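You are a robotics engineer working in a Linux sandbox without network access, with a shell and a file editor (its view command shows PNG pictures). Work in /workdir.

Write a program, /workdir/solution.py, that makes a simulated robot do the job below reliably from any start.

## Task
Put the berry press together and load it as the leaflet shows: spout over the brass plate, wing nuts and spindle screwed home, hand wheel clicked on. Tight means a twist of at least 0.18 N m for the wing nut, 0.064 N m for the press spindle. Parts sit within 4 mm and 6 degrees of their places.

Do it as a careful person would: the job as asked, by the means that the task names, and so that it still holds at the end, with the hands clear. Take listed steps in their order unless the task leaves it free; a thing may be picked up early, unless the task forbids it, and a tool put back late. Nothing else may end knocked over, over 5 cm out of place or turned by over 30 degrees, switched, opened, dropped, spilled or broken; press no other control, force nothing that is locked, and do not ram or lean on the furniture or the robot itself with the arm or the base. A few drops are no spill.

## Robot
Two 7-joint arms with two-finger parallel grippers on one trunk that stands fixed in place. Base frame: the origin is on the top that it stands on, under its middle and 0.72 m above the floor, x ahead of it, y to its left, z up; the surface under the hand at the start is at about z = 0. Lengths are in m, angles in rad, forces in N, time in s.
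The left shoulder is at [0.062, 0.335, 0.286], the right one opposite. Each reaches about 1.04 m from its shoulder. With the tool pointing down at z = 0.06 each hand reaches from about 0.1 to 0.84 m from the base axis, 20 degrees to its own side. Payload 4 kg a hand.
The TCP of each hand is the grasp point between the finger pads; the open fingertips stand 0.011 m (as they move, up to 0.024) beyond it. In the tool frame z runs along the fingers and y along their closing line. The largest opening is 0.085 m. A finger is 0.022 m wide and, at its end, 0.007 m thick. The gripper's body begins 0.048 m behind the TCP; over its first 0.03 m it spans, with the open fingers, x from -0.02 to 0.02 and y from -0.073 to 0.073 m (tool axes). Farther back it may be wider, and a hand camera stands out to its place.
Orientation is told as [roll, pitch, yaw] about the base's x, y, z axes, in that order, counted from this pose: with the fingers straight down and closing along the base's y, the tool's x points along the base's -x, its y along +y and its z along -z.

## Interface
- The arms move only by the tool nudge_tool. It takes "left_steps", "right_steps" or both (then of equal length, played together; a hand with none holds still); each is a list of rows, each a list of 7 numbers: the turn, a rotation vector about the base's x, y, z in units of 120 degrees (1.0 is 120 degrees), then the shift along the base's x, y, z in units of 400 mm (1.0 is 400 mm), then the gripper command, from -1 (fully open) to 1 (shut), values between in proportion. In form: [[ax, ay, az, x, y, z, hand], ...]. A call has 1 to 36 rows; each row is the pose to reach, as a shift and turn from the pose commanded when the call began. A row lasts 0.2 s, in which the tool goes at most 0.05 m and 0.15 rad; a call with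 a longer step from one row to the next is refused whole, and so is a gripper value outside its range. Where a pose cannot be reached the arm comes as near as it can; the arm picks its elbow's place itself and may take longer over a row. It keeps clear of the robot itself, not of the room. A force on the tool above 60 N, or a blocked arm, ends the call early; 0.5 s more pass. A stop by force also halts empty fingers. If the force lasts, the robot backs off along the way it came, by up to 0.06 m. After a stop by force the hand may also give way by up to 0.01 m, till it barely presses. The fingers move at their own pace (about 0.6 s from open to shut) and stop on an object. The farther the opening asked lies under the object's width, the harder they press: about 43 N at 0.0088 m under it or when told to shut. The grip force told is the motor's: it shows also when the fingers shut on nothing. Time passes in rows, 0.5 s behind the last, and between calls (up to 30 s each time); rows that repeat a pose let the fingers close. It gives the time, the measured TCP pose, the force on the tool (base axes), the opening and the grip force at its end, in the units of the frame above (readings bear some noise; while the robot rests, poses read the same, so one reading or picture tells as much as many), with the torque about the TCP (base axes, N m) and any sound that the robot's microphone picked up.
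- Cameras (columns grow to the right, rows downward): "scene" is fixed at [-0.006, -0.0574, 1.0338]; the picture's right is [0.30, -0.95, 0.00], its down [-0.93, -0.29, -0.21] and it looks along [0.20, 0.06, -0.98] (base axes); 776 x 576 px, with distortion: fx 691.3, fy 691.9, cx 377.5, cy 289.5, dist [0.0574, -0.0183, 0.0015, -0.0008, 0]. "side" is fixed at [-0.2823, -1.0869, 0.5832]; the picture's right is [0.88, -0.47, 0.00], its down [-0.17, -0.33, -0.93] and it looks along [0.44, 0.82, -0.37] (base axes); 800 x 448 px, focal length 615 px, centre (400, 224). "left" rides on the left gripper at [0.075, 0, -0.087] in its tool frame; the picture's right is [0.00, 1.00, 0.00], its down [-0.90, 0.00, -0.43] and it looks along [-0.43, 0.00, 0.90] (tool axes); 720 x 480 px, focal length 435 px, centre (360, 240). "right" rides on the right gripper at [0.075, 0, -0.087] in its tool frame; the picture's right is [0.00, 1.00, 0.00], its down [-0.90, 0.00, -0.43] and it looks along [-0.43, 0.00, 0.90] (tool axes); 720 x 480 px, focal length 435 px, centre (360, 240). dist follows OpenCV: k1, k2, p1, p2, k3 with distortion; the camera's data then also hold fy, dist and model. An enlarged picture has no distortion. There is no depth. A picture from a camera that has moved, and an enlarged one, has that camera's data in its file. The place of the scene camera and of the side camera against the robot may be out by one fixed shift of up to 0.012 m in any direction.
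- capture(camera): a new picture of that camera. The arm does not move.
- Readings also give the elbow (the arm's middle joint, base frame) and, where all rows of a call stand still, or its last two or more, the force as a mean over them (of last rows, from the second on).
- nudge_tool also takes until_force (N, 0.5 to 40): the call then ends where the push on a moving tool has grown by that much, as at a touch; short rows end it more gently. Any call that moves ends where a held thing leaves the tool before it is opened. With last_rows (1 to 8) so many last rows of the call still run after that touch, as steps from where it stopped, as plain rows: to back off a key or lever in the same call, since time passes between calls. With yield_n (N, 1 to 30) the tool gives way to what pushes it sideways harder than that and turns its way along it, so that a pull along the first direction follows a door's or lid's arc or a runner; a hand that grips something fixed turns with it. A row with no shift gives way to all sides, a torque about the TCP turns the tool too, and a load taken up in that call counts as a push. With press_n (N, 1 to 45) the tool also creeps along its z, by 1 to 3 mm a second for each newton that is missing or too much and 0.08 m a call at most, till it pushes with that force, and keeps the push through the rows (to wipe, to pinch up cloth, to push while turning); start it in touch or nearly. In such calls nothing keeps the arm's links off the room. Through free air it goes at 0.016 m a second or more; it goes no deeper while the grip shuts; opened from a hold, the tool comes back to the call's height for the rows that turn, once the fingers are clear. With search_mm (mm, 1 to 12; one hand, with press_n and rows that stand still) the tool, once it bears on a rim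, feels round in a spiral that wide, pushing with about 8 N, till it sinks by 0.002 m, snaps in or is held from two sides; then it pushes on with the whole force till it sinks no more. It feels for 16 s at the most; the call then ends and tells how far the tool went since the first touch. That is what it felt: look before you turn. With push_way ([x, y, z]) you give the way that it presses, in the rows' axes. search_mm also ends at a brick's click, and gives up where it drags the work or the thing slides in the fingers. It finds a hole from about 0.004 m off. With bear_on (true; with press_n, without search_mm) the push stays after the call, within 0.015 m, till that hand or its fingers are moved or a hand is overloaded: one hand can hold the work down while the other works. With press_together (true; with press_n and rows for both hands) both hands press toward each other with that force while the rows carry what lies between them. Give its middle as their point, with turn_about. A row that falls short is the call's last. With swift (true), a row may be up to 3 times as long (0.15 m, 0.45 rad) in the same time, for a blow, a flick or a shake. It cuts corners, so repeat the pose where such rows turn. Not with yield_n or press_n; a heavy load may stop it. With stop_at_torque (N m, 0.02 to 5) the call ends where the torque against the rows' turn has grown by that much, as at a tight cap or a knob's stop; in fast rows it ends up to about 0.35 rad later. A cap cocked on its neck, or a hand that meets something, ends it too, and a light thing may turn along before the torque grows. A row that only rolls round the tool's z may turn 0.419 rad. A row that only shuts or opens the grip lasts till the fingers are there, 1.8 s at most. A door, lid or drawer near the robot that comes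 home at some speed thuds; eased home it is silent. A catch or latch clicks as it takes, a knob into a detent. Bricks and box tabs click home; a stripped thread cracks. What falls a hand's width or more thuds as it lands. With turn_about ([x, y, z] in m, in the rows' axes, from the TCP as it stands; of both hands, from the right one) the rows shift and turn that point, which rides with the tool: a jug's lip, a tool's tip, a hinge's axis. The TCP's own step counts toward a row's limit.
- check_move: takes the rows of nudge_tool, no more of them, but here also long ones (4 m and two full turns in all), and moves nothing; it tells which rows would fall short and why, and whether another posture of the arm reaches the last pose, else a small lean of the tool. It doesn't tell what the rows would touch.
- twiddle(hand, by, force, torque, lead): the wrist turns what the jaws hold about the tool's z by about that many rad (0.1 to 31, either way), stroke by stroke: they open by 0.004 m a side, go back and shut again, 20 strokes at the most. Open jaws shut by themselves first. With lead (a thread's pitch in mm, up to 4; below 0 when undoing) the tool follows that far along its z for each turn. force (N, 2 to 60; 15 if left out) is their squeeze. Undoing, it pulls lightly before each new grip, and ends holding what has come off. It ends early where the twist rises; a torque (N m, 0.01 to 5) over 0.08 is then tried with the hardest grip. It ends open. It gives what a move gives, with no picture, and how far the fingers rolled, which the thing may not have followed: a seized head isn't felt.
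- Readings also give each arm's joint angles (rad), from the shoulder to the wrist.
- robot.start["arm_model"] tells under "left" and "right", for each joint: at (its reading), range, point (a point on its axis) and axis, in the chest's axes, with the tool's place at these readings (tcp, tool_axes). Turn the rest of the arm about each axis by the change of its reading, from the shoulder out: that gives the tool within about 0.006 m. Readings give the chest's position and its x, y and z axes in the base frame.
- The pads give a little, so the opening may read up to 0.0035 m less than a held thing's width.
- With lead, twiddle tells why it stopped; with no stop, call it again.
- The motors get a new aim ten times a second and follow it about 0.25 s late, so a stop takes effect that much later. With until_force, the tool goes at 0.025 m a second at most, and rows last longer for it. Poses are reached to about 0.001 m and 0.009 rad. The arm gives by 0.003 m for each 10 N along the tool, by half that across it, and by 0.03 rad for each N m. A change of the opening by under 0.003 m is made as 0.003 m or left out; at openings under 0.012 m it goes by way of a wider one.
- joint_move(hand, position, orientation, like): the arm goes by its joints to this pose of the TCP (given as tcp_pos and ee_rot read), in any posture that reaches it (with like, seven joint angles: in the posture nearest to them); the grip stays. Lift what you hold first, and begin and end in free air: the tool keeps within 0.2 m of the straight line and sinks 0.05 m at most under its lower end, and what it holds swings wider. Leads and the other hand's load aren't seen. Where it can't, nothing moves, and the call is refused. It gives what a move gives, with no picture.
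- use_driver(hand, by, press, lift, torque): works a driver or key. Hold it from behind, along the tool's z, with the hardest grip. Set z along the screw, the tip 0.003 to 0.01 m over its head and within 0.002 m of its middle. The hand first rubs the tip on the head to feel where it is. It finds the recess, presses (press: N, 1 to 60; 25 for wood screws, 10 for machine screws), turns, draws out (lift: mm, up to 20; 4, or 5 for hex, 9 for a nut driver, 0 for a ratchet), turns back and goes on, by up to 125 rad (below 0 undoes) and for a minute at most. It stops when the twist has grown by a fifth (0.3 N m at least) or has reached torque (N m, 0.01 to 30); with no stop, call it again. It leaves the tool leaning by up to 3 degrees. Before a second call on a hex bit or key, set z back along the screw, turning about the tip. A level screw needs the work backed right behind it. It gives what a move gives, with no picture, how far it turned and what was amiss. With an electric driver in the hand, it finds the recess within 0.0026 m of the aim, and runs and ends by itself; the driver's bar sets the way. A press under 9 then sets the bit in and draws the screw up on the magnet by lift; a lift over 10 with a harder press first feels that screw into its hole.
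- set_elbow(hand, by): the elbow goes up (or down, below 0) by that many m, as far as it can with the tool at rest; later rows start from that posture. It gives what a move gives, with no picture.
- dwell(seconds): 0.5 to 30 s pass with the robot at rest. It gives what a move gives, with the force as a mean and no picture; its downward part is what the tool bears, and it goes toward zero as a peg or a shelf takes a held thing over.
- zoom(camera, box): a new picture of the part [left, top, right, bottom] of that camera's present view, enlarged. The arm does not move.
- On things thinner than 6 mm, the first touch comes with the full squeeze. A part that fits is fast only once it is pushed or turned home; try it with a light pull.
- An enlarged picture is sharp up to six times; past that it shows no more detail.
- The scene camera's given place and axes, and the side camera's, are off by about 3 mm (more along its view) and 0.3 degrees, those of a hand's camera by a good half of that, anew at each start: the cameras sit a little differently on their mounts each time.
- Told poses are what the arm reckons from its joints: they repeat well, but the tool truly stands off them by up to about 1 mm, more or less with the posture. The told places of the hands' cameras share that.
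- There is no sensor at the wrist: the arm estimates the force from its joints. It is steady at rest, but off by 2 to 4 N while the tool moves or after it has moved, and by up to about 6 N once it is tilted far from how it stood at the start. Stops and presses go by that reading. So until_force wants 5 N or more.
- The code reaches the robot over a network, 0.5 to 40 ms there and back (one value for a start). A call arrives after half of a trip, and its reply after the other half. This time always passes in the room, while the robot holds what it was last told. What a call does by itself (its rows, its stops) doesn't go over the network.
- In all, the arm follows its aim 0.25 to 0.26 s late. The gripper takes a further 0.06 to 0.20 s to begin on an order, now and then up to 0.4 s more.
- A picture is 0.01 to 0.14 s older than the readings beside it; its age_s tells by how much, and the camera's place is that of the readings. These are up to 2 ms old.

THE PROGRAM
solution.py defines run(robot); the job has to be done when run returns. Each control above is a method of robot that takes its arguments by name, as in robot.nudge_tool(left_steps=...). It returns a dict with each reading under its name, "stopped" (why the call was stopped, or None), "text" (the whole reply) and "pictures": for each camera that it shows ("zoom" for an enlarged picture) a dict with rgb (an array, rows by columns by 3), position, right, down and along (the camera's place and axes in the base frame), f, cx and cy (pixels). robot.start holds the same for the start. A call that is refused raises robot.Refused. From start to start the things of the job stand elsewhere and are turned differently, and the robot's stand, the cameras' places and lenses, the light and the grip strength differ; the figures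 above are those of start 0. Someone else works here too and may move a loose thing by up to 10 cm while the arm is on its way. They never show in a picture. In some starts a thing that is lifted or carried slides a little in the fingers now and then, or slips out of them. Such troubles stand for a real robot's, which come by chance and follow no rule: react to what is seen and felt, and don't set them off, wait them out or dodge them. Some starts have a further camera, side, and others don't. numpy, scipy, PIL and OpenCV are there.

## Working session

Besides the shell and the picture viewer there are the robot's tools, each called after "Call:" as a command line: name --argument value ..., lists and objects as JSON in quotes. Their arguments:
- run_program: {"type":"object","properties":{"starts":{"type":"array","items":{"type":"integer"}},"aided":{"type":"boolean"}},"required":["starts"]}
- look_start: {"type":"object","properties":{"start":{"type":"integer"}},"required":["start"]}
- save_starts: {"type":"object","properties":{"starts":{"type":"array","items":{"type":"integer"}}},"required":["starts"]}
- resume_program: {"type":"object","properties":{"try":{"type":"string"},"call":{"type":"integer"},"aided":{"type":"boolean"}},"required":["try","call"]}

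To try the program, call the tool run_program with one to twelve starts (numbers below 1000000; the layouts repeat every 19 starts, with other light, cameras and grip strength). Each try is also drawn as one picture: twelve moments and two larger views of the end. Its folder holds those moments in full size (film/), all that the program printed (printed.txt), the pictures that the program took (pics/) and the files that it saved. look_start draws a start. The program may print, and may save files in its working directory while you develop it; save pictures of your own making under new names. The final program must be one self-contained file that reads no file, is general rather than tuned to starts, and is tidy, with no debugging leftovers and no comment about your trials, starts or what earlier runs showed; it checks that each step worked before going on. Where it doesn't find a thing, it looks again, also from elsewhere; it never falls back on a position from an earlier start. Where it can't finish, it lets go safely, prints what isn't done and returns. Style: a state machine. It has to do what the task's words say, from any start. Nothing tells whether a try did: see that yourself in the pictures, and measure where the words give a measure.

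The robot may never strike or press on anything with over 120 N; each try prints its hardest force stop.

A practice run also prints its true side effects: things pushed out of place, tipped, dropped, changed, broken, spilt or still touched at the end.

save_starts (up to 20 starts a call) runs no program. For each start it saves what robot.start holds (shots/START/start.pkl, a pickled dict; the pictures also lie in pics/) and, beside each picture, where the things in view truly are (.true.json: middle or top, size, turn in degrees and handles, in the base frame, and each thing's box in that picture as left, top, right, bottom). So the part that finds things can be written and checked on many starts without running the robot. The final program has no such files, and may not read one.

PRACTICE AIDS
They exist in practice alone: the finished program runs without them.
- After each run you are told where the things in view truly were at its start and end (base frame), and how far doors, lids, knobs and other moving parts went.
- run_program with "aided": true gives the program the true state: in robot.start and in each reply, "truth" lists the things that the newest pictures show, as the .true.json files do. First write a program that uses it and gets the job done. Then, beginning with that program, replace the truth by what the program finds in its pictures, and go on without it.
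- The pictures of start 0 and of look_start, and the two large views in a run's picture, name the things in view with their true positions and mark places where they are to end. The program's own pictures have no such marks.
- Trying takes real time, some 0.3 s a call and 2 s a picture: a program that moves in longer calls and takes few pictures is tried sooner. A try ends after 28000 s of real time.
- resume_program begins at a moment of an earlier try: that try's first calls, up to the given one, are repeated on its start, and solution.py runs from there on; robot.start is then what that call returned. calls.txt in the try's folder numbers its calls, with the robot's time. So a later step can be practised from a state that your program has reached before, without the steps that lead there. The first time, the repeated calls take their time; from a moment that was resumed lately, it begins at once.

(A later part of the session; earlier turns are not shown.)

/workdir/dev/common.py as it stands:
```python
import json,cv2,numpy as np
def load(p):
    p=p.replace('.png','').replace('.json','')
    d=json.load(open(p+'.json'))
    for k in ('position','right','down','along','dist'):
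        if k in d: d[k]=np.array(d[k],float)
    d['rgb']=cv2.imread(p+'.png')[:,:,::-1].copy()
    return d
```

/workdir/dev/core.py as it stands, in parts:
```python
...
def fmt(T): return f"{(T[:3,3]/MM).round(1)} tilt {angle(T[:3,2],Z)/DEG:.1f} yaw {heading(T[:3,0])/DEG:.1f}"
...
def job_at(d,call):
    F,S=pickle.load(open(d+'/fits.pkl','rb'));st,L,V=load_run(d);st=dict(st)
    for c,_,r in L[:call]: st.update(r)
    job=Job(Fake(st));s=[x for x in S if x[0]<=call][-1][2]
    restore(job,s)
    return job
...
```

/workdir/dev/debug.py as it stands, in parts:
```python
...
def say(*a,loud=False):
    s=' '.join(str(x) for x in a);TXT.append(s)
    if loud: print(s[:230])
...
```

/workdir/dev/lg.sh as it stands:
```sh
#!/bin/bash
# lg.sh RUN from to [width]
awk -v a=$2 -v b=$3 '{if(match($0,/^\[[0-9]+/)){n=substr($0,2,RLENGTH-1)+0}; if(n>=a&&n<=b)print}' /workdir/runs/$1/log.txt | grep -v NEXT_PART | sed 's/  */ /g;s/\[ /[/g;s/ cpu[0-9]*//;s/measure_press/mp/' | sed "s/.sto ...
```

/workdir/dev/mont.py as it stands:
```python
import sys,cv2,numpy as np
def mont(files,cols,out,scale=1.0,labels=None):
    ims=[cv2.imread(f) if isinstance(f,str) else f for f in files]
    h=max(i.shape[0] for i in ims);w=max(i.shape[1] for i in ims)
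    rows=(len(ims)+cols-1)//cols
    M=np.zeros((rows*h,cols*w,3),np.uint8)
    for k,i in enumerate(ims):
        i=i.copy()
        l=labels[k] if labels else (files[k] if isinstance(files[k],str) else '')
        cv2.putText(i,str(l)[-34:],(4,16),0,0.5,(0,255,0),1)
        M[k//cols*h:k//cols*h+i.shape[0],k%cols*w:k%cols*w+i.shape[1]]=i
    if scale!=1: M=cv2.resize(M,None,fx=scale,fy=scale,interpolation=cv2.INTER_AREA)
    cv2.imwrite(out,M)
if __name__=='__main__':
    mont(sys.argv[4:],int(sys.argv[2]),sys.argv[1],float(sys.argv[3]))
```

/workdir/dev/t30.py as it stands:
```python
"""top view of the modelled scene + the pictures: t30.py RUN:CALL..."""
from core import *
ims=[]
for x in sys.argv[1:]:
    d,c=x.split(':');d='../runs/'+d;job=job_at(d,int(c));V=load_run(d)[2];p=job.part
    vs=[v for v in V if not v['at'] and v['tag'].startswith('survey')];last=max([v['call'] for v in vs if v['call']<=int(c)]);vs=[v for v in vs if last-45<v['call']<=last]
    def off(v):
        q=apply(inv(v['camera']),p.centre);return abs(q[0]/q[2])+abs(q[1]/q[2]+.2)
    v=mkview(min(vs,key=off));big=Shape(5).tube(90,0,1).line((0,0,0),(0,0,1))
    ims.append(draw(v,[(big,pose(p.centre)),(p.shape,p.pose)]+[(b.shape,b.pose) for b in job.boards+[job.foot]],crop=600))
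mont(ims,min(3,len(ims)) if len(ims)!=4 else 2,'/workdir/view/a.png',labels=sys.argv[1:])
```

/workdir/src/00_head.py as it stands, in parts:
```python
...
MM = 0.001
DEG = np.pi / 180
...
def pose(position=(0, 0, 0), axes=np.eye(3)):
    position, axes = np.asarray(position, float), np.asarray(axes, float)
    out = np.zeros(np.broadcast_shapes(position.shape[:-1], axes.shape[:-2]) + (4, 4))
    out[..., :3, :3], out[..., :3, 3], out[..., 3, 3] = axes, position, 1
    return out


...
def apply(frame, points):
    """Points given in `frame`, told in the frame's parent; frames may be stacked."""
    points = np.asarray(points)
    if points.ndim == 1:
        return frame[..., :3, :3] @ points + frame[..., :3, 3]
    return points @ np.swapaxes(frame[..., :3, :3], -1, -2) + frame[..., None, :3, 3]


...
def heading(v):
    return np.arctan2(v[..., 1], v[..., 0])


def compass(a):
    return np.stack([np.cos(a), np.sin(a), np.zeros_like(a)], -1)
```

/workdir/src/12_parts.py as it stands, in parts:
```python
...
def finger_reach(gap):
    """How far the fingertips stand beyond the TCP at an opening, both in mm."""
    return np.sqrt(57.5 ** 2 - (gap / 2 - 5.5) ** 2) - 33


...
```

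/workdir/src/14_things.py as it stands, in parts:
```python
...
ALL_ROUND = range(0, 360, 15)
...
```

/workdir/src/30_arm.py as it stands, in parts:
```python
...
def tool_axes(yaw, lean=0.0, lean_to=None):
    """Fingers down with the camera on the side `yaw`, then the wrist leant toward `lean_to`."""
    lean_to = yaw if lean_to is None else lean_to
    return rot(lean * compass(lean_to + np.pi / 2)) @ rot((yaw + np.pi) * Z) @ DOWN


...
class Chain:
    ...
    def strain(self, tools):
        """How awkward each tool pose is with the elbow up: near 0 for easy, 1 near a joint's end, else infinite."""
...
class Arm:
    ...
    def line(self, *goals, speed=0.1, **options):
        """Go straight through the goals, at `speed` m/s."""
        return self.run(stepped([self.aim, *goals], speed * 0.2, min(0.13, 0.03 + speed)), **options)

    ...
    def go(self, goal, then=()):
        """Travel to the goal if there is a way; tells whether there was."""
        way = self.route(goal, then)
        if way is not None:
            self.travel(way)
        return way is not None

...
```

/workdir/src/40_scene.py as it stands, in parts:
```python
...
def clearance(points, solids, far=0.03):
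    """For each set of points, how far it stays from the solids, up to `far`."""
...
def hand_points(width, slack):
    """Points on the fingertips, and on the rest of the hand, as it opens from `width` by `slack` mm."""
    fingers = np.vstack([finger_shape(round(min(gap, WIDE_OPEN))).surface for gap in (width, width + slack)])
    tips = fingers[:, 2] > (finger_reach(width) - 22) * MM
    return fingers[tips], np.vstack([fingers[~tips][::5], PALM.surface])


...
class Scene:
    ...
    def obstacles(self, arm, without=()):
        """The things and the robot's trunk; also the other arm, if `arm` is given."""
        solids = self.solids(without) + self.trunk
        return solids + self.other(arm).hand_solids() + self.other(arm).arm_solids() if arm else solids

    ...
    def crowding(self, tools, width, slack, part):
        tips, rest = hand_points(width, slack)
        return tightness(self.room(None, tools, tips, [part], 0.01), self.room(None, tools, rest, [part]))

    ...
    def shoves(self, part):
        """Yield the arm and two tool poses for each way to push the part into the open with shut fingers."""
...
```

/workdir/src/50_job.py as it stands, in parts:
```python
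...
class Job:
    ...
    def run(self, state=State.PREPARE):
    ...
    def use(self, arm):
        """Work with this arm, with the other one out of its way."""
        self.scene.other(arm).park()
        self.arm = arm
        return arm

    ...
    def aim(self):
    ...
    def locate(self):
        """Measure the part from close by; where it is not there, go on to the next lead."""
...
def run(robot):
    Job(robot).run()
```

View /workdir/view/a.png

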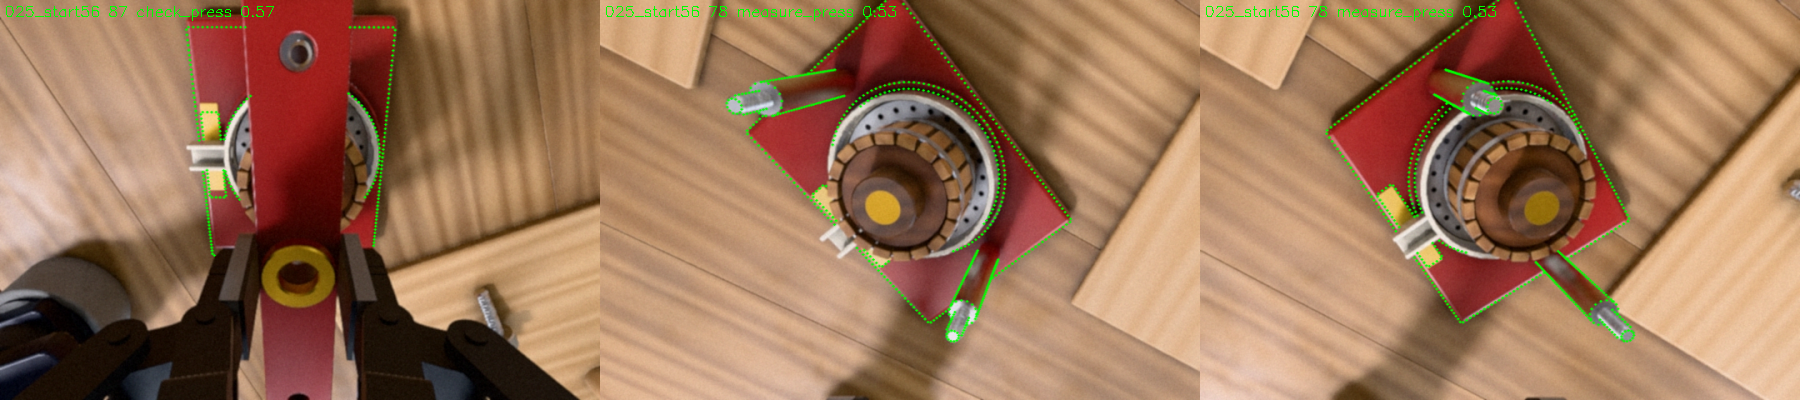

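```bash
cd /workdir/dev; ./lg.sh 025_start43 375 600 190 | grep -v "nudge_tool .* {} \[\]" | grep -v "stop_at_torque" | head -70; python t30.py 025_start43:395 025_start43:574; cat t18.py t20.py
```

```text
[378 t515] LOWER PRESS YOKE right
 # 379 nudge_tool right {'until_force': 6} [] z 141.5 F [-0.9 0.7 -2.3] M [-0.19 -0.15 -0.15] gap 28.0 grip 36.4 q7 0.941
[379 t518] LET_GO PRESS YOKE right
[381 t521] VERIFY PRESS YOKE right
 fit86 mp press foot s 0.58 d [1. 0.5 -2.1] r [0. 0. -0.3] at [354.9 -55.9 -2.1] tilt 0.0 yaw 96.3 err [-0.1 0.9 -2.7] ttilt 0
 fit87 mp press yoke s 0.63 d [0.3 -0.1 -0.7] r [-0.1 -0.3 0.1] at [354.3 -56.5 111.3] tilt 0.3 yaw 96.4 err [0.3 1.5 -1. ] ttilt 0
[388 t525] AIM WING NUT right
 fit88 mp press foot s 0.66 d [-0.1 0. -3.1] r [0. 0. 0.2] at [354.8 -55.9 -3.1] tilt 0.0 yaw 96.5 err [-0.2 0.9 -3.7] ttilt 0
[393 t529] LOCATE WING NUT right
 fit89 locate wing nut s 0.68 d [-0.1 0.4 2.7] r [1.6 -3.2 0. ] at [503.5 -343.5 6.4] tilt 89.5 yaw 75.9 err [0.7 1.1 -1.5] ttilt 90
[398 t534] PICK WING NUT right
[398 t534] SHOVE WING NUT right
 # 401 nudge_tool right {'until_force': 6} [] z 27.2 F [1.4 -1. 1.4] M [-0.08 0.23 -0.12] gap 0.0 grip 31.9 q7 0.539
 # 402 nudge_tool right {'until_force': 8} ['stopped in row 8 (right hand): FORCE'] z 27.8 F [0.7 0.2 0.7] M [-0.19 0.15 -0.04] gap 0.0 grip 32.0 q7 0.607
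 [402] SETBACK in shove wing nut: the wing nut had to be pushed into the open
[402 t543] RECOVER WING NUT right
 # 406 joint_move right {} [] z 379.9 F [0.1 -2.6 -1.6] M [0.25 0. -0.09] gap 0.0 grip 31.3 q7 0.038
[406 t550] SURVEY WING NUT right
 found wing nut [442.5 -275. 7.7] tilt 3.1 yaw 16.2 err 1 true [0.443, -0.276, 0.02] 0 leads []
[444 t583] AIM WING NUT left
 fit90 mp press foot s 0.60 d [-0.5 1.4 -2.2] r [0. 0. -0.4] at [354.6 -55.2 -2.2] tilt 0.0 yaw 96.2 err [-0.4 1.6 -2.8] ttilt 0
[451 t606] LOCATE WING NUT right
 fit91 locate wing nut s 0.80 d [0.6 0.5 1.7] r [-1.7 -2.4 -2.2] at [443.5 -274.7 9.4] tilt 0.3 yaw 13.9 err [0.6 1.3 -1.1] ttilt 0
[456 t611] PICK WING NUT right
 take right w 16 cost 0.45 final True lean 0 worldlean 0 q [-0.09 0.58 -0.32 2.01 0.32 0.6 -0.2 ]
 fit92 take wing nut s 0.81 d [0.1 0.3 0. ] r [-0. -0. -0.] at [443.3 -274.9 9.5] tilt 0.3 yaw 13.9 err [0.4 1.1 -1. ] ttilt 0
 # 460 nudge_tool right {'until_force': 8} [] z 38.6 F [0.6 -0.7 2. ] M [-0.08 0.06 -0.19] gap 28.4 grip 0.1 q7 -0.229
 fit93 _see_held wing nut s 0.70 d [-0.1 -0.2 0.6] r [0. -0. -0.] at [442.9 -274.5 9.1] tilt 0.4 yaw 13.9 err [0. 1.5 -1.4] ttilt 0
 fit94 _see_held wing nut s 0.72 d [-0.1 -0.1 0.5] r [0.9 -0.2 -0.5] at [442.9 -274.4 9.2] tilt 1.3 yaw 13.8 err [0.1 1.5 -1.3] ttilt 0
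 # 463 nudge_tool right {'until_force': 10} [] z 63.5 F [0.3 0. -2.4] M [-0.01 -0.02 -0.09] gap 16.0 grip 36.1 q7 -0.202
[463 t620] CARRY WING NUT right
 fit95 _see_held wing nut s 0.72 d [-0.1 -0.2 0.5] r [0. -0. -0.] at [362.5 -123.7 150.1] tilt 0.2 yaw 171.3 err [-0.5 1.2 -0.4] ttilt 0
 fit96 _see_held wing nut s 0.74 d [-0.1 -0.1 0.3] r [0.7 -0.2 -0.1] at [362.4 -123.8 150.2] tilt 0.6 yaw 171.0 err [-0.6 1.3 -0.3] ttilt 0
 fit97 check_press press foot s 0.67 d [-1.1 -0. -0. ] r [0. 0. 0.1] at [353.5 -55.2 0. ] tilt 0.0 yaw 96.3 err [-1.5 1.5 -0.6] ttilt 0
[468 t629] LOWER WING NUT right
 # 469 nudge_tool right {'until_force': 6} ['stopped in row 7 (right hand): FORCE'] z 166.4 F [-0.2 -1.2 2.7] M [0.12 0.02 -0.01] gap 16.0 grip 36.3 q7 1.709
 fit98 _see_held wing nut s 0.76 d [-0. -0. -0.4] r [-0. -0. 0.] at [362.4 -123.7 143.1] tilt 0.3 yaw 170.9 err [-0.5 1.3 -0.4] ttilt 1
 fit99 _see_held wing nut s 0.75 d [-0. -0. -0.5] r [-0.2 0.2 0.1] at [362.3 -123.7 143.2] tilt 0.5 yaw 170.9 err [-0.6 1.2 -0.3] ttilt 1
 # 472 nudge_tool right {'until_force': 6} ['stopped in row 5 (right hand): FORCE'] z 166.9 F [-0.1 -0.7 2. ] M [0.02 -0.01 -0.1 ] gap 16.0 grip 36.4 q7 1.719
 fit100 _see_held wing nut s 0.74 d [-0. 0. 0.4] r [0. 0. 0.] at [363.6 -124.2 143. ] tilt 0.2 yaw 170.9 err [-0.4 0.8 -0.5] ttilt 1
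 fit101 _see_held wing nut s 0.73 d [-0. -0. 0.] r [-0. 0.6 0.1] at [363.3 -124.2 143.2] tilt 0.4 yaw 170.9 err [-0.6 0.8 -0.3] ttilt 1
 # 475 nudge_tool right {'until_force': 6} ['stopped in row 9 (right hand): FORCE'] z 160.2 F [0.3 -1.7 2.2] M [0.12 -0.06 -0.03] gap 16.0 grip 36.4 q7 1.7
[475 t637] START_THREAD WING NUT right
 # 476 nudge_tool right {'press_n': 3} [] z 159.6 F [3.1 -1.6 1.9] M [0.37 -0.08 0.01] gap 16.0 grip 36.3 q7 -0.6
 # 477 nudge_tool right {'press_n': 3} [] z 159.1 F [2. -3. 2.9] M [-0.11 -0.16 -0.04] gap 16.0 grip 36.3 q7 -2.285
[478 t647] SCREW WING NUT right
[557 t771] VERIFY WING NUT right
 fit102 mp press foot s 0.63 d [-0.6 0.1 -2.8] r [0. 0. 0.5] at [354. -55.2 -2.8] tilt 0.0 yaw 96.7 err [-1.1 1.6 -3.3] ttilt 0
 fit103 mp wing nut s 0.76 d [-0. 0.1 0.2] r [-0.1 0.8 26.7] at [361.9 -123.7 124.2] tilt 0.8 yaw -37.2 err [0.1 2.3 0.7] ttilt 0
[564 t778] AIM WING NUT right
 fit104 mp press foot s 0.62 d [-0.2 0.3 -2.1] r [0. 0. -0.2] at [353.7 -54.8 -2.1] tilt 0.0 yaw 96.5 err [-1.3 2. -2.7] ttilt 0
[569 t783] LOCATE WING NUT right
 fit105 locate wing nut s 0.68 d [-0.5 1.3 2.1] r [-119.9 134. -0.2] at [504. -354.8 7.1] tilt 90.1 yaw 42.8 err [0.5 2.2 -0.9] ttilt 90
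[574 t788] PICK WING NUT right
[574 t788] SHOVE WING NUT right
 [574] SETBACK in shove wing nut: no hand can get at the wing nut
[574 t788] RECOVER WING NUT right
 # 578 joint_move right {} [] z 379.9 F [-0.7 0.7 0.5] M [-0.13 -0.08 -0.25] gap 85.2 grip 0.1 q7 0.033
[578 t798] SURVEY WING NUT right
 found wing nut [505.2 -356. 4.8] tilt 83.4 yaw 43.6 err 2 true [0.51, -0.364, 0.008] 90 leads []
from core import *
job=job_at(sys.argv[1],int(sys.argv[2]));p=job.part;print(p.name,fmt(p.pose));sc=job.scene
print('pickups',[(a.name,g.width,g.final) for a,g,_ in itertools.islice(sc.pickups(p),5)])
for g in p.grips:
    T=p.pose@g.tool
    if T[2,2]<-.8:
        tips,rest=hand_points(g.width,LET_GO);way=T@pose(np.outer((0,-.015,-.04),Z))
        print(g.width,f"cost {g.cost:.2f} wl {angle(T[:3,2],-Z)/DEG:.0f} strain",[round(float(a.chain.strain(T)),1) for a in sc.arms],'self',round(p.shape.distance(apply(g.tool,np.vstack(hand_points(g.width+3,0)))).min()/MM,1),'tips',(sc.room(None,way,tips,[p],.01).min()/MM).round(1),'rest',(sc.room(None,way,rest,[p]).min()/MM).round(1))
"""pickups at every pick state of the runs for nuts"""
from core import *
for d in sys.argv[1:]:
    S=pickle.load(open(d+'/fits.pkl','rb'))[1]
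    for n,name,s in S:
        if name!='shove': continue
        job=job_at(d,n);restore(job,s);p=job.part;sc=job.scene;t0=time.time()
        for b in job.boards: b.pose[2,3]=0
        P=list(itertools.islice(sc.pickups(p),3))
        print(d[-10:],n,fmt(p.pose),[(a.name[0],g.width,g.final,round(angle(g.tool[:3,2],-Z)/DEG),round(angle((p.pose@g.tool)[:3,2],-Z)/DEG),len(sc.takeovers(p,g.tool,g.width))) for a,g,_ in P],'' if P else [((l-f)[:2,3]/MM).round() for a,f,l in itertools.islice(sc.shoves(p),3)],f'{time.time()-t0:.1f}')
```

View /workdir/view/a.png

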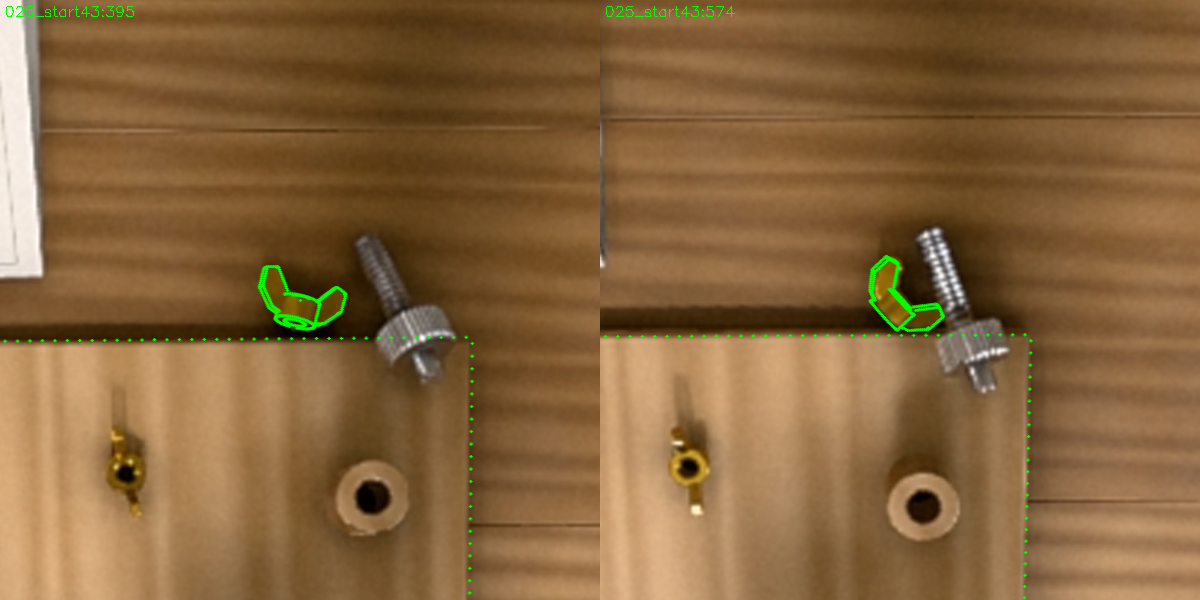

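```bash
cd /workdir/dev; cat build.py; cat core.py | head -80; grep -n "def finger_shape" -A22 ../src/12_parts.py; grep -n "def finger_reach" -A6 ../src/12_parts.py;  grep -n "def nut_shape" -A16 ../src/12_parts.py
```

```text
"""build.py [final | RUNDIR CALL [experiment.py]]"""
import sys,glob,pickle,base64
s=''.join(open(f).read() for f in sorted(glob.glob('/workdir/src/*.py')))
a=sys.argv[1:]
if a[:1]!=['final']:
    s+=open('/workdir/dev/debug.py').read()
    if a and not a[0].endswith('.py'):
        F,S=pickle.load(open(a[0]+'/fits.pkl','rb'));st,L,V=pickle.load(open(a[0]+'/log.pkl','rb'))
        n,name,snap=[x for x in S if x[0]<=int(a[1])][-1];print('resume',n,name)
        st=dict(st);[st.update({k:v for k,v in r.items() if k not in('truth','text')}) for c,_,r in L[:int(a[1])]]
        s+=f"import base64\nRESUME=pickle.loads(base64.b64decode({base64.b64encode(pickle.dumps((name,snap,st,int(a[1]))))!r}))\n"
    if a and a[-1].endswith('.py'): s+=open(a[-1]).read()
import os
s=s.replace('DROP=0;','DROP=%s;'%os.environ.get('DROP',0))
open('/workdir/solution.py','w').write(s);compile(s,'solution.py','exec')
import sys,glob,json,pickle,time
sys.path.insert(0,'/workdir/dev')
from common import load
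from mont import mont
for _f in sorted(glob.glob('/workdir/src/*.py')): exec(compile(open(_f).read(),_f,'exec'))
np.set_printoptions(precision=3,suppress=True,linewidth=200)
def draw(view,items,edges=False,crop=None):
    im=view.picture.rgb[:,:,::-1].copy(); k=1;o=np.zeros(2)
    if crop:
        sh,T=items[0]; u,v,d=view.project(apply(T,sh.centre)); r=sh.radius*1.35*view.picture.f/d; k=crop/2/r; o=np.array([u-r,v-r])
        im=cv2.warpAffine(im,np.array([[k,0,-k*o[0]],[0,k,-k*o[1]]]),(crop,crop),flags=cv2.INTER_CUBIC)
    if edges:
        for e in (view.picture.edges[1:]-o)*k: cv2.circle(im,(int(e[0]+.5),int(e[1]+.5)),0,(255,200,0),-1)
    for sh,T in items:
        P,c=view.sight(sh,T[None],np.arange(len(sh.points))); u,v,_=view.project(apply(T,P[0][c[0]]))
        for a,b in zip((u-o[0])*k,(v-o[1])*k):
            if abs(a)<3000 and abs(b)<3000: cv2.circle(im,(int(a*16),int(b*16)),16,(0,255,0),-1,cv2.LINE_AA,4)
    return im
def load_run(d):
    start,LOG,VIEWS=pickle.load(open(d+'/log.pkl','rb'))
    pics=[p for p in sorted(glob.glob(d+'/pics/*.png'),key=lambda p:int(p.split('/')[-1].split('_')[0])) if '/000_' not in p]
    for v,p in zip(VIEWS,pics): v['file']=p
    return start,LOG,VIEWS
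def mkview(v):
    return View(Picture(load(v['file'])),v['camera'],[(finger_shape(round(v['gap'])),v['tool'])])
def fmt(T): return f"{(T[:3,3]/MM).round(1)} tilt {angle(T[:3,2],Z)/DEG:.1f} yaw {heading(T[:3,0])/DEG:.1f}"
_d=open('/workdir/dev/debug.py').read();exec(_d[_d.index('def restore('):_d.index('def _wrap(')])
class Fake:
    class Refused(Exception): pass
    def __init__(s,st): s.start=st
    def check_move(s,**k): return {'text':''}
def job_at(d,call):
    F,S=pickle.load(open(d+'/fits.pkl','rb'));st,L,V=load_run(d);st=dict(st)
    for c,_,r in L[:call]: st.update(r)
    job=Job(Fake(st));s=[x for x in S if x[0]<=call][-1][2]
    restore(job,s)
    return job
@functools.lru_cache(None)
def _things(d): return {t.name:t for t in Job(Fake(load_run(d)[0])).scene.things}
def get_fit(d,i):
    f=pickle.load(open(d+'/fits.pkl','rb'))[0][i];V=load_run(d)[2];T=_things('/workdir/runs/008_start0')
    views=[View(Picture(load(V[n]['file'])),V[n]['camera'],[(PALM if b=='palm' else finger_shape(b) if isinstance(b,int) else T[b].shape,at) for b,at in bl if b is not None]) for n,bl in zip(f['views'],f['blockers'])]
    f['truth']=[t for t in V[f['views'][-1]]['truth'] or [] if t['name']==f['name']]
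    return f,T[f['name']],views
138:def finger_shape(gap):
139-    """Both fingers with their links, in the tool's axes, at an opening in whole mm."""
140-    s, tip, y = Shape(3), finger_reach(gap), gap / 2
141-    heel = (61 + 0.1 * gap, -68 - 0.3 * gap)
142-    outlines = [
143-        (11, [(y, tip), (y + 7, tip), (y + 7, tip - 38), (y, tip - 38)]),
144-        (8, [(y + 7, tip - 6), (y + 13, tip - 6), (y + 13, tip - 38), (y + 7, tip - 38)]),
145-        (19.5, [(y, tip - 38), (y + 14, tip - 36), (6, -80), (20, -80)]),
146-        (13.5, [(y + 13, tip - 36), (y + 28, tip - 43), (y + 32, tip - 50), heel, (heel[0], heel[1] + 9), (30, -88)]),
147-    ]
148-    for side, (half, outline) in itertools.product((-1, 1), outlines):
149-        s.hull([(x, side * a, b) for a, b in outline for x in (-half, half)])
150-    return s
151-
152-
153-def palm_shape():
154-    """The rest of the hand with its cameras, and the wrist, in the tool's axes."""
155-    s = Shape(9).hull([(x, side * y, z) for x in (-18, 18) for side in (-1, 1)
156-                       for y, z in ((20, -48), (43, -80), (38, -105))])
157-    s.tube(39, -250, -104).tube(46, -355, -250).box((-55, -30), (-18, 18), (-121, -83))
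158-    return s.box((36, 100), (-18, 18), (-125, -83)).box((33, 81), (-46, 46), (-168, -138))
159-
160-
119:def finger_reach(gap):
120-    """How far the fingertips stand beyond the TCP at an opening, both in mm."""
121-    return np.sqrt(57.5 ** 2 - (gap / 2 - 5.5) ** 2) - 33
122-
123-
124-def pad_shape(gap):
125-    """The edges of the two finger pads that the hand's own camera sees."""
69:def nut_shape():
70-    """The wings stand along x."""
71-    s = Shape(0.8).tube(8, 0, 9.6, bore=4.3).wall(8, 1, 9).ring(8, 9.5).ring(8, 0.5)
72-    s.ring(4.3, 9.5).ring(5, 10.1).ring(4.3, 0.4)
73-    wing = [(8.2, 2.2), (11.7, 3.3), (17.8, 9.9), (17.9, 17.6), (13.4, 19), (6.9, 10.9)]
74-    for side in (-1, 1):
75-        s.hull([(side * x, y, z) for x, z in wing for y in (-1.85, 1.85)])
76-        for y, ((x0, z0), (x1, z1)) in itertools.product((-1.85, 1.85), zip(wing, wing[1:])):
77-            s.line((side * x0, y, z0), (side * x1, y, z1))
78-        for x, z in wing[2:5]:
79-            s.line((side * x, -1.6, z), (side * x, 1.6, z))
80-    return s
81-
82-
83-def spindle_shape():
84-    s = Shape(0.8).tube(4.4, 0, 2).tube(5.5, 1.5, 45).tube(13.4, 44.2, 56.5).tube(12.6, 56, 57.3)
85-    s.tube(5, 56, 67.2).tube(4, 67, 68.2).wall(5.9, 2, 40).wall(13.8, 45, 56).wall(5, 57.7, 66.7)
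```

```bash
cd /workdir; cat > dev/x.py <<'E'

def EXPERIMENT(job):
    part=job.part;arm=job.use(job.scene.arms[1])
    for way,force in(((.022,.012,0),3),((.0,.025,0),5),((-.0,-.02,0),2)):
        body=apply(part.pose,part.shape.surface);top=body[body[:,2]>body[:,2].max()-.001].mean(0)
        hub=apply(part.pose,5*MM*Z);top=np.r_[hub[:2],body[:,2].max()]
        tools=pose(top,[tool_axes(yaw*DEG) for yaw in ALL_ROUND])@pose(-finger_reach(0)*MM*Z)
        c=arm.chain.strain(tools)+job.scene.crowding(tools,0,0,part);tool=tools[np.argmin(c)];say(top,c.min(),loud=True)
        arm.asked_gap=0;arm.go(pose(.01*Z)@tool,[tool])
        arm.line(arm.aim@pose(.016*Z),speed=.008,until_force=5)
        arm.run(pose(np.outer(np.linspace(0,1,10),way))@arm.aim,press_n=force)
        arm.line(pose(.04*Z)@arm.aim)
        b=part.centre;part.pose=pose(np.array(way)*.7)@part.pose
        arm.asked_gap=85;job.locate();say('moved',(part.centre-b)/MM,fmt(part.pose),loud=True)
E
python dev/build.py runs/025_start43 574 dev/x.py; cd dev; cat > t32.py <<'E'
from core import *
job=job_at(sys.argv[1],int(sys.argv[2]));part=job.part;self=job.scene;print(fmt(part.pose),[ (t.name,fmt(t.pose)) for t in self.things if t.name in('press spindle','board')])
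others, (tips, rest) = self.obstacles(None, [part]), hand_points(0, 0)
body, ways = apply(part.pose, part.shape.surface), compass(np.array(ALL_ROUND) * DEG)
for way in ways:
    room = clearance(body + np.outer(np.linspace(0, .025, 9), way)[:, None], others);print(round(heading(way)/DEG),(room/MM).round(1))
print([((l-f)[:2,3]/MM).round() for a,f,l in itertools.islice(self.shoves(part),6)])
E
python t32.py ../runs/025_start43 574;python t32.py ../runs/025_start43 398 | tail -1
```

```text
resume 574 recover
[ 504.  -354.8    7.1] tilt 90.1 yaw 42.8 [('press spindle', '[ 536.8 -372.3    1.7] tilt 66.2 yaw -69.8'), ('board', '[360.5 244.8   0. ] tilt 0.0 yaw 178.7'), ('board', '[ 356.5 -294.8    0. ] tilt 0.0 yaw -179.9')]
0 [ 1.1  3.7  2.2  0.6 -0.8 -2.1 -3.  -3.1 -4. ]
15 [ 1.1  4.1  2.9  1.7  0.5 -0.6 -1.6 -2.3 -2.6]
30 [1.1 3.8 3.9 3.4 3.1 3.  3.1 3.4 3.9]
45 [ 1.1  3.3  5.2  5.5  6.1  6.9  7.8  8.9 10.1]
60 [ 1.1  2.7  4.3  5.8  7.4  9.  10.5 12.1 13.7]
75 [1.1 1.9 2.8 3.6 4.4 5.2 6.  6.8 7.6]
90 [1.1 1.1 1.1 1.1 1.1 1.2 1.2 1.2 1.2]
105 [ 1.1  0.3 -0.5 -1.3 -2.1 -2.9 -3.7 -4.5 -4.8]
120 [ 1.1 -0.4 -2.  -3.5 -4.8 -4.8 -4.8 -4.8 -4.9]
135 [ 1.1 -1.1 -3.3 -4.8 -4.8 -4.8 -4.9 -4.9 -4.9]
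150 [ 1.1 -1.6 -4.3 -4.8 -4.8 -4.9 -4.9 -4.9 -4.9]
165 [ 1.1 -1.9 -4.8 -4.8 -4.9 -4.9 -4.9 -4.9 -4.9]
180 [ 1.1 -2.  -4.8 -4.8 -4.9 -4.9 -4.9 -4.9 -4.9]
-165 [ 1.1 -1.9 -4.8 -4.8 -4.9 -4.9 -4.9 -4.9 -4.9]
-150 [ 1.1 -1.6 -4.3 -4.8 -4.8 -4.9 -4.9 -4.9 -4.9]
-135 [ 1.1 -1.1 -3.3 -4.8 -4.8 -4.8 -4.9 -4.9 -4.9]
-120 [ 1.1 -0.4 -2.  -3.6 -4.8 -4.8 -4.8 -4.8 -4.9]
-105 [ 1.1  0.3 -0.5 -1.3 -2.1 -2.9 -4.7 -5.4 -4.8]
-90 [ 1.1  1.1  1.1  1.1 -0.5 -2.7 -4.9 -4.9 -4.6]
-75 [ 1.1  1.9  2.7  2.2 -0.7 -3.4 -4.8 -5.2 -4.5]
-60 [ 1.1  2.7  3.1  1.8 -0.8 -3.9 -4.  -4.7 -4.4]
-45 [ 1.1  3.3  2.7  1.  -0.3 -3.2 -4.9 -4.7 -4.1]
-30 [ 1.1  3.5  2.2  0.8 -0.8 -2.3 -3.8 -4.6 -4.4]
-15 [ 1.1  3.6  2.   0.7 -0.7 -2.5 -3.7 -5.4 -4.6]
[]
[array([  0., -30.]), array([  0., -30.]), array([  0., -30.]), array([ 0., 30.]), array([ 0., 55.]), array([  0., -30.])]
```

Call:
resume_program --try "025_start43" --call 574 --aided true

```text
start 43: the program ran to its end; ended at 833 s after 30 calls; force stops 0; side effects: none; picture: runs/026_start43/film.png
truly, at the start (base frame, m): press foot middle [0.362, -0.056, 0.07], turned 96.0 degrees; juice pan middle [0.423, 0.163, 0.022], turned -171.0 degrees; strainer plate middle [0.168, 0.149, 0.007], turned -50.0 degrees; slatted cage middle [0.209, 0.289, 0.038], turned 52.0 degrees; berry pouch middle [0.225, -0.185, 0.028], turned -114.0 degrees; press plate middle [0.191, -0.405, 0.017], turned 136.0 degrees; thrust block middle [0.183, -0.301, 0.011], turned 27.0 degrees; press yoke middle [0.328, -0.397, 0.019], turned 98.0 degrees; wing nut middle [0.512, -0.347, 0.008], turned 76.0 degrees; wing nut middle [0.443, -0.276, 0.02], turned -166.0 degrees; press spindle middle [0.507, -0.384, 0.019], turned 18.0 degrees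; hand wheel middle [0.447, 0.344, 0.019], turned 7.0 degrees; berry press leaflet middle [0.618, -0.032, 0.133], turned -89.0 degrees; left berry press parts board middle [0.361, 0.244, 0.005], turned -91.0 degrees; right berry press parts board middle [0.357, -0.295, 0.019], turned -90.0 degrees
truly, at the end (base frame, m): press foot middle [0.362, -0.056, 0.07], turned 96.0 degrees; juice pan middle [0.367, -0.054, 0.026], turned 97.0 degrees; strainer plate middle [0.354, -0.056, 0.025], turned -15.0 degrees; slatted cage middle [0.354, -0.056, 0.052], turned 140.0 degrees; berry pouch middle [0.352, -0.058, 0.05], turned -101.0 degrees; press plate middle [0.355, -0.057, 0.08], turned -167.0 degrees; thrust block middle [0.355, -0.056, 0.089], turned -40.0 degrees; press yoke middle [0.355, -0.058, 0.121], turned -84.0 degrees; wing nut middle [0.515, -0.345, 0.01], turned 2.0 degrees; wing nut middle [0.362, -0.126, 0.133], turned -37.0 degrees; press spindle middle [0.507, -0.384, 0.019], turned 16.0 degrees; hand wheel middle [0.447, 0.344, 0.019], turned 7.0 degrees; right berry press parts board middle [0.357, -0.295, 0.019], turned -90.0 degrees; berry press leaflet middle [0.618, -0.032, 0.133], turned -89.0 degrees; iced slab middle [0.422, -0.601, -0.186], turned 0.0 degrees; left berry press parts board middle [0.361, 0.244, 0.005], turned -91.0 degrees
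[ 0.5074 -0.3585  0.0151] 0.3285120032826898
moved [6.2321 4.0613 0.6181] [ 510.2 -350.9    7.7] tilt 89.8 yaw -136.3
[ 0.5136 -0.3545  0.0157] 0.1885406608295293
moved [-5.5185 14.205   3.6839] [ 508.  -343.4    2.5] tilt 19.6 yaw -173.1
[ 0.5097 -0.3435  0.0251] 0.04368054399341144
moved [ 4.8053  0.7424 -1.6248] [ 516.  -342.8    0.3] tilt 0.1 yaw 2.2
fitted 8/11 real 63 cpu 7
```

```bash
cd /workdir/dev; python t32.py ../runs/025_start43 398 | sed -n '1,3p;19,21p'; grep -n "found" ../runs/025_start43/log.txt | head -8 | cut -c1-200; python t18.py ../runs/025_start43 398 | head -20; cat ../src/22_survey.py
```

```text
[ 503.5 -343.5    6.4] tilt 89.5 yaw 75.9 [('press spindle', '[ 536.9 -373.     0.7] tilt 65.3 yaw -43.8'), ('board', '[360.3 245.    0. ] tilt 0.0 yaw 178.8'), ('board', '[ 356.4 -294.8    0. ] tilt 0.0 yaw -179.8')]
0 [5.  8.1 7.3 6.1 4.9 3.9 3.4 4.5 5.1]
15 [ 5.   8.   8.9  8.4  8.1  7.9  8.2  9.5 11.3]
-105 [ 5.   4.2  3.4  2.6  1.7  0.9  0.1 -0.7 -1.5]
-90 [ 5.   5.   5.   3.2  1.5 -0.2 -0.6 -0.  -0.5]
-75 [ 5.   5.8  4.5  2.1  0.2 -2.1 -2.3 -2.6 -2.6]
5:   found juice pan [425.2 150.8   9.7] tilt 3.2 yaw -170.6 err 1 true [0.423, 0.163, 0.022] 0 leads [263]
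19:   found juice pan [426.1 241.8  33.6] tilt 177.8 yaw 10.5 err 1 true [0.424, 0.253, 0.022] 0 leads [115]
252:   found wing nut [ 442.5 -275.     7.7] tilt 3.1 yaw 16.2 err 1 true [0.443, -0.276, 0.02] 0 leads []
366:   found wing nut [ 505.2 -356.     4.8] tilt 83.4 yaw 43.6 err 2 true [0.51, -0.364, 0.008] 90 leads []
381:   found wing nut [ 505.2 -355.6    5.6] tilt 89.0 yaw 40.4 err 2 true [0.51, -0.364, 0.008] 90 leads []
394:   found wing nut [ 504.8 -355.2    5.5] tilt 90.2 yaw -140.0 err 2 true [0.51, -0.364, 0.008] 90 leads []
408:   found wing nut [ 505.4 -355.1    7.1] tilt 88.8 yaw 39.7 err 2 true [0.51, -0.364, 0.008] 90 leads []
423:   found wing nut [ 504.9 -355.7    5.2] tilt 87.8 yaw -138.6 err 2 true [0.51, -0.364, 0.008] 90 leads []
wing nut [ 503.5 -343.5    6.4] tilt 89.5 yaw 75.9
pickups []
35.8 cost 1.65 wl 34 strain [inf, 0.1] self 1.6 tips -12.4 rest -4.5
35.8 cost 1.95 wl 34 strain [inf, 0.1] self 1.6 tips -9.9 rest -2.5
35.8 cost 2.20 wl 34 strain [inf, 0.1] self 1.6 tips -7.8 rest -0.3
35.8 cost 1.50 wl 23 strain [inf, 0.0] self 1.6 tips -10.4 rest -4.4
35.8 cost 1.80 wl 23 strain [inf, 0.0] self 1.6 tips -7.7 rest -2.7
35.8 cost 2.05 wl 23 strain [inf, 0.0] self 1.6 tips -5.4 rest -1.4
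35.8 cost 1.35 wl 18 strain [inf, 0.0] self 1.6 tips -8.1 rest -5.2
35.8 cost 1.65 wl 18 strain [inf, 0.0] self 1.6 tips -5.2 rest -5.4
35.8 cost 1.90 wl 18 strain [inf, 0.0] self 1.6 tips -5.2 rest -4.2
35.8 cost 1.40 wl 24 strain [inf, 0.1] self 1.6 tips -10.6 rest -5.4
35.8 cost 1.70 wl 24 strain [inf, 0.1] self 1.6 tips -7.8 rest -4.8
35.8 cost 1.95 wl 24 strain [inf, 0.1] self 1.6 tips -6.1 rest -5.1
35.8 cost 1.55 wl 35 strain [inf, 0.5] self 1.6 tips -12.5 rest -5.5
35.8 cost 1.85 wl 35 strain [inf, 0.5] self 1.6 tips -10.0 rest -5.4
35.8 cost 2.10 wl 35 strain [inf, 0.5] self 1.6 tips -8.0 rest -4.3
35.8 cost 1.65 wl 34 strain [inf, inf] self 1.6 tips -12.4 rest -4.1
35.8 cost 1.95 wl 34 strain [inf, inf] self 1.6 tips -9.9 rest -4.0
35.8 cost 2.20 wl 34 strain [inf, inf] self 1.6 tips -7.8 rest -1.6
class Survey:
    """Views from high up, in which things are sought by their tint first and then by their edges."""

    CELL = 0.004
    GRID = np.stack(np.meshgrid(np.arange(0, 0.8, CELL), np.arange(-0.8, 0.8, CELL), 0.018, indexing="ij"), -1)[:, :, 0]

    def __init__(self, views, robot_solids):
        self.views, self.looks, self.weights = views, [], []
        for view in views:
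            red, green, blue = cv2.split(np.log(cv2.GaussianBlur(view.picture.rgb.astype(np.float32), (0, 0), 0.8) + 10))
            light = (red + green) / 2
            gy, gx = np.gradient(cv2.GaussianBlur(light, (0, 0), 1))
            xx, xy, yy = (cv2.GaussianBlur(v, (0, 0), 4) for v in (gx * gx, gx * gy, gy * gy))
            busy = 10 * np.sqrt(np.abs((xx + yy) / 2 - np.hypot((xx - yy) / 2, xy)))
            colour = np.dstack([red - green, green - blue, light])
            unhidden = np.pad(~view.covered(view.blockers + robot_solids)[1:-1, 1:-1], 1)
            middle = self._pixels(view, self.GRID[25:140, 65:-65])
            colour -= np.median(colour[middle][unhidden[middle]], axis=0)
            self.looks.append(np.dstack([colour, busy, (xx - yy) / (xx + yy + 1e-6)]))
            self.weights.append(unhidden.astype(np.float32))

    @staticmethod
    def _pixels(view, points):
        u, v, _ = view.project(points)
        return (np.clip(v + 0.5, 0, view.picture.height - 1).astype(int),
                np.clip(u + 0.5, 0, view.picture.width - 1).astype(int))

    def explain(self, things):
        """Make the pixels of things that were found count for less in the search for others."""
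        for view, weights in zip(self.views, self.weights):
            weights[view.covered([(thing.shape, thing.pose) for thing in things]) & (weights > 0)] = 0.15

    def bound(self, foot):
        """Leave out what lies too far from the press to be on the table."""
        for view, weights in zip(self.views, self.weights):
            rays = view.rays(*np.indices(weights.shape, float)[::-1])
            spots = view.eye - rays * view.eye[2] / np.minimum(rays[..., 2:], -0.01)
            weights[(spots[..., 0] > 0.7) | (np.abs(spots[..., 1] - foot.centre[1]) > 0.65)] = 0

    def _likeness(self, maps, points):
        """For each point, how well the views agree that it has the tint, from -1 to 1."""
        total, count = 0, 0.5
        for view, likeness, weights in zip(self.views, maps, self.weights):
            pixels = self._pixels(view, points)
            seen = weights[pixels] > 0
            total, count = total + (2 * likeness[pixels] - 1) * seen, count + seen
        return (total - 0.35) / count

    def _maps(self, thing, everywhere=False):
        """For each view, how much each pixel has the thing's tint; `everywhere` also where others were found."""
        return [np.clip(look @ thing.tint[:-1] - thing.tint[-1], 0, 1) * (weights > 0 if everywhere else weights)
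                for look, weights in zip(self.looks, self.weights)]

    def _spots(self, thing, maps, region=True, lifts=(0,)):
        """Yield the places, `lifts` above the grid, that have the thing's tint over about its size; the clearest first."""
        size, peaks, taken = 0.4 * thing.shape.radius / self.CELL, [], []
        for lift in lifts:
            grid = self.GRID + lift * Z
            plan = np.maximum(self._likeness(maps, grid) + 0.7, 0)
            blobs = (cv2.GaussianBlur(plan, (0, 0), size) - 0.9 * cv2.GaussianBlur(plan, (0, 0), 2 * size)) * region
            peak = (blobs >= cv2.dilate(blobs, np.ones((5, 5), np.uint8))) & (blobs > 0.2 * blobs.max())
            peaks += zip(blobs[peak], grid[peak])
        for _, spot in sorted(peaks, key=lambda peak: -peak[0]):
            if all(np.linalg.norm((spot - other) * (1, 1, 0.25)) > 0.011 for other in taken):
                taken.append(spot)
                yield spot

    def _views_of(self, thing, spot):
        if thing.shape.radius > 0.2:
            return self.views
        views = [view for view, weights in zip(self.views, self.weights) if weights[self._pixels(view, spot)]]
        return sorted(views, key=lambda view: np.linalg.norm(view.eye - spot))[:4]

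    def _judge(self, thing, maps, starts, views):
        """The merit and the pose of the best fit from these starts."""
        best, share = refine(thing, starts, views, free=thing.free, spin=(thing.period, thing.askew) == (360, 180))
        like = self._likeness(maps, apply(best, thing.shape.skin)).mean()
        misses = sum(np.linalg.norm(apply(best, thing.shape.centre) - at) < 0.012 for at in thing.missed_at)
        return share * (1.3 + like) * len(views) / (len(views) + 1) / (1 + 0.4 * misses), best

    def _search(self, thing, maps, spot, views, tumbled, free):
        """Two finds near the spot: from the rough poses that suit the tint, and from those that suit the edges."""
        shape = thing.shape
        near, around = (thing.guesses(spot, spread * shape.radius, count * (1 + 2 * tumbled), tumbled)
                        for spread, count in ((0.15, 1500), (0.5, 600)))
        if free is ON_TABLE:
            for poses in (near, around):
                poses[:, 2, 3] += 0.005 - thing.lowest(poses)
        widths = np.geomspace(max(5, 0.1 * shape.radius / MM), 3, 4)
        by_tint = near[np.argsort(-self._likeness(maps, apply(near, shape.skin)).mean(1))[:160:2]]
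        by_edges = fit(shape, around, views, widths[:3], 36, free)[0][:60]
        return [self._judge(thing, maps, fit(shape, poses, views, widths, 60, free)[0], views)
                for poses in (by_tint, by_edges)]

    def at(self, thing, place, solids):
        """The find, if the place is in view, of the thing lying just there among the solids."""
        views = [view.among(solids) for view in self._views_of(thing, apply(place, thing.shape.centre))]
        return [self._judge(thing, self._maps(thing, True), place[None], views)] if views else []

    def on_table(self, thing, tumbled):
        """Finds of the thing on the table; each is a merit and a pose."""
        maps, found = self._maps(thing), []
        for rank, spot in zip(range(14), self._spots(thing, maps)):
            if any(merit > max(0.33, 0.75 - 0.07 * rank) for merit, _ in found):
                break
            if views := self._views_of(thing, spot):
                found += [(merit / (1 + max(0, abs(thing.lowest(at) - 0.005) - 0.008) / 0.015), at)
                          for merit, at in self._search(thing, maps, spot, views, tumbled, ON_TABLE)]
        return found

    def on_press(self, part, solids):
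        """Finds of a part that may have fallen on the press, which is made of the solids."""
        maps, found = self._maps(part, True), []
        region = np.linalg.norm((self.GRID - part.foot.centre)[..., :2], axis=2) < 0.11
        lifts = np.arange(0.005, part.place[2, 3] + 0.04, 0.015)
        for spot in itertools.islice(self._spots(part, maps, region, lifts), 8):
            if views := [view.among(solids) for view in self._views_of(part, spot)]:
                found += self._search(part, maps, spot, views, True, UPRIGHT)
        return found
```

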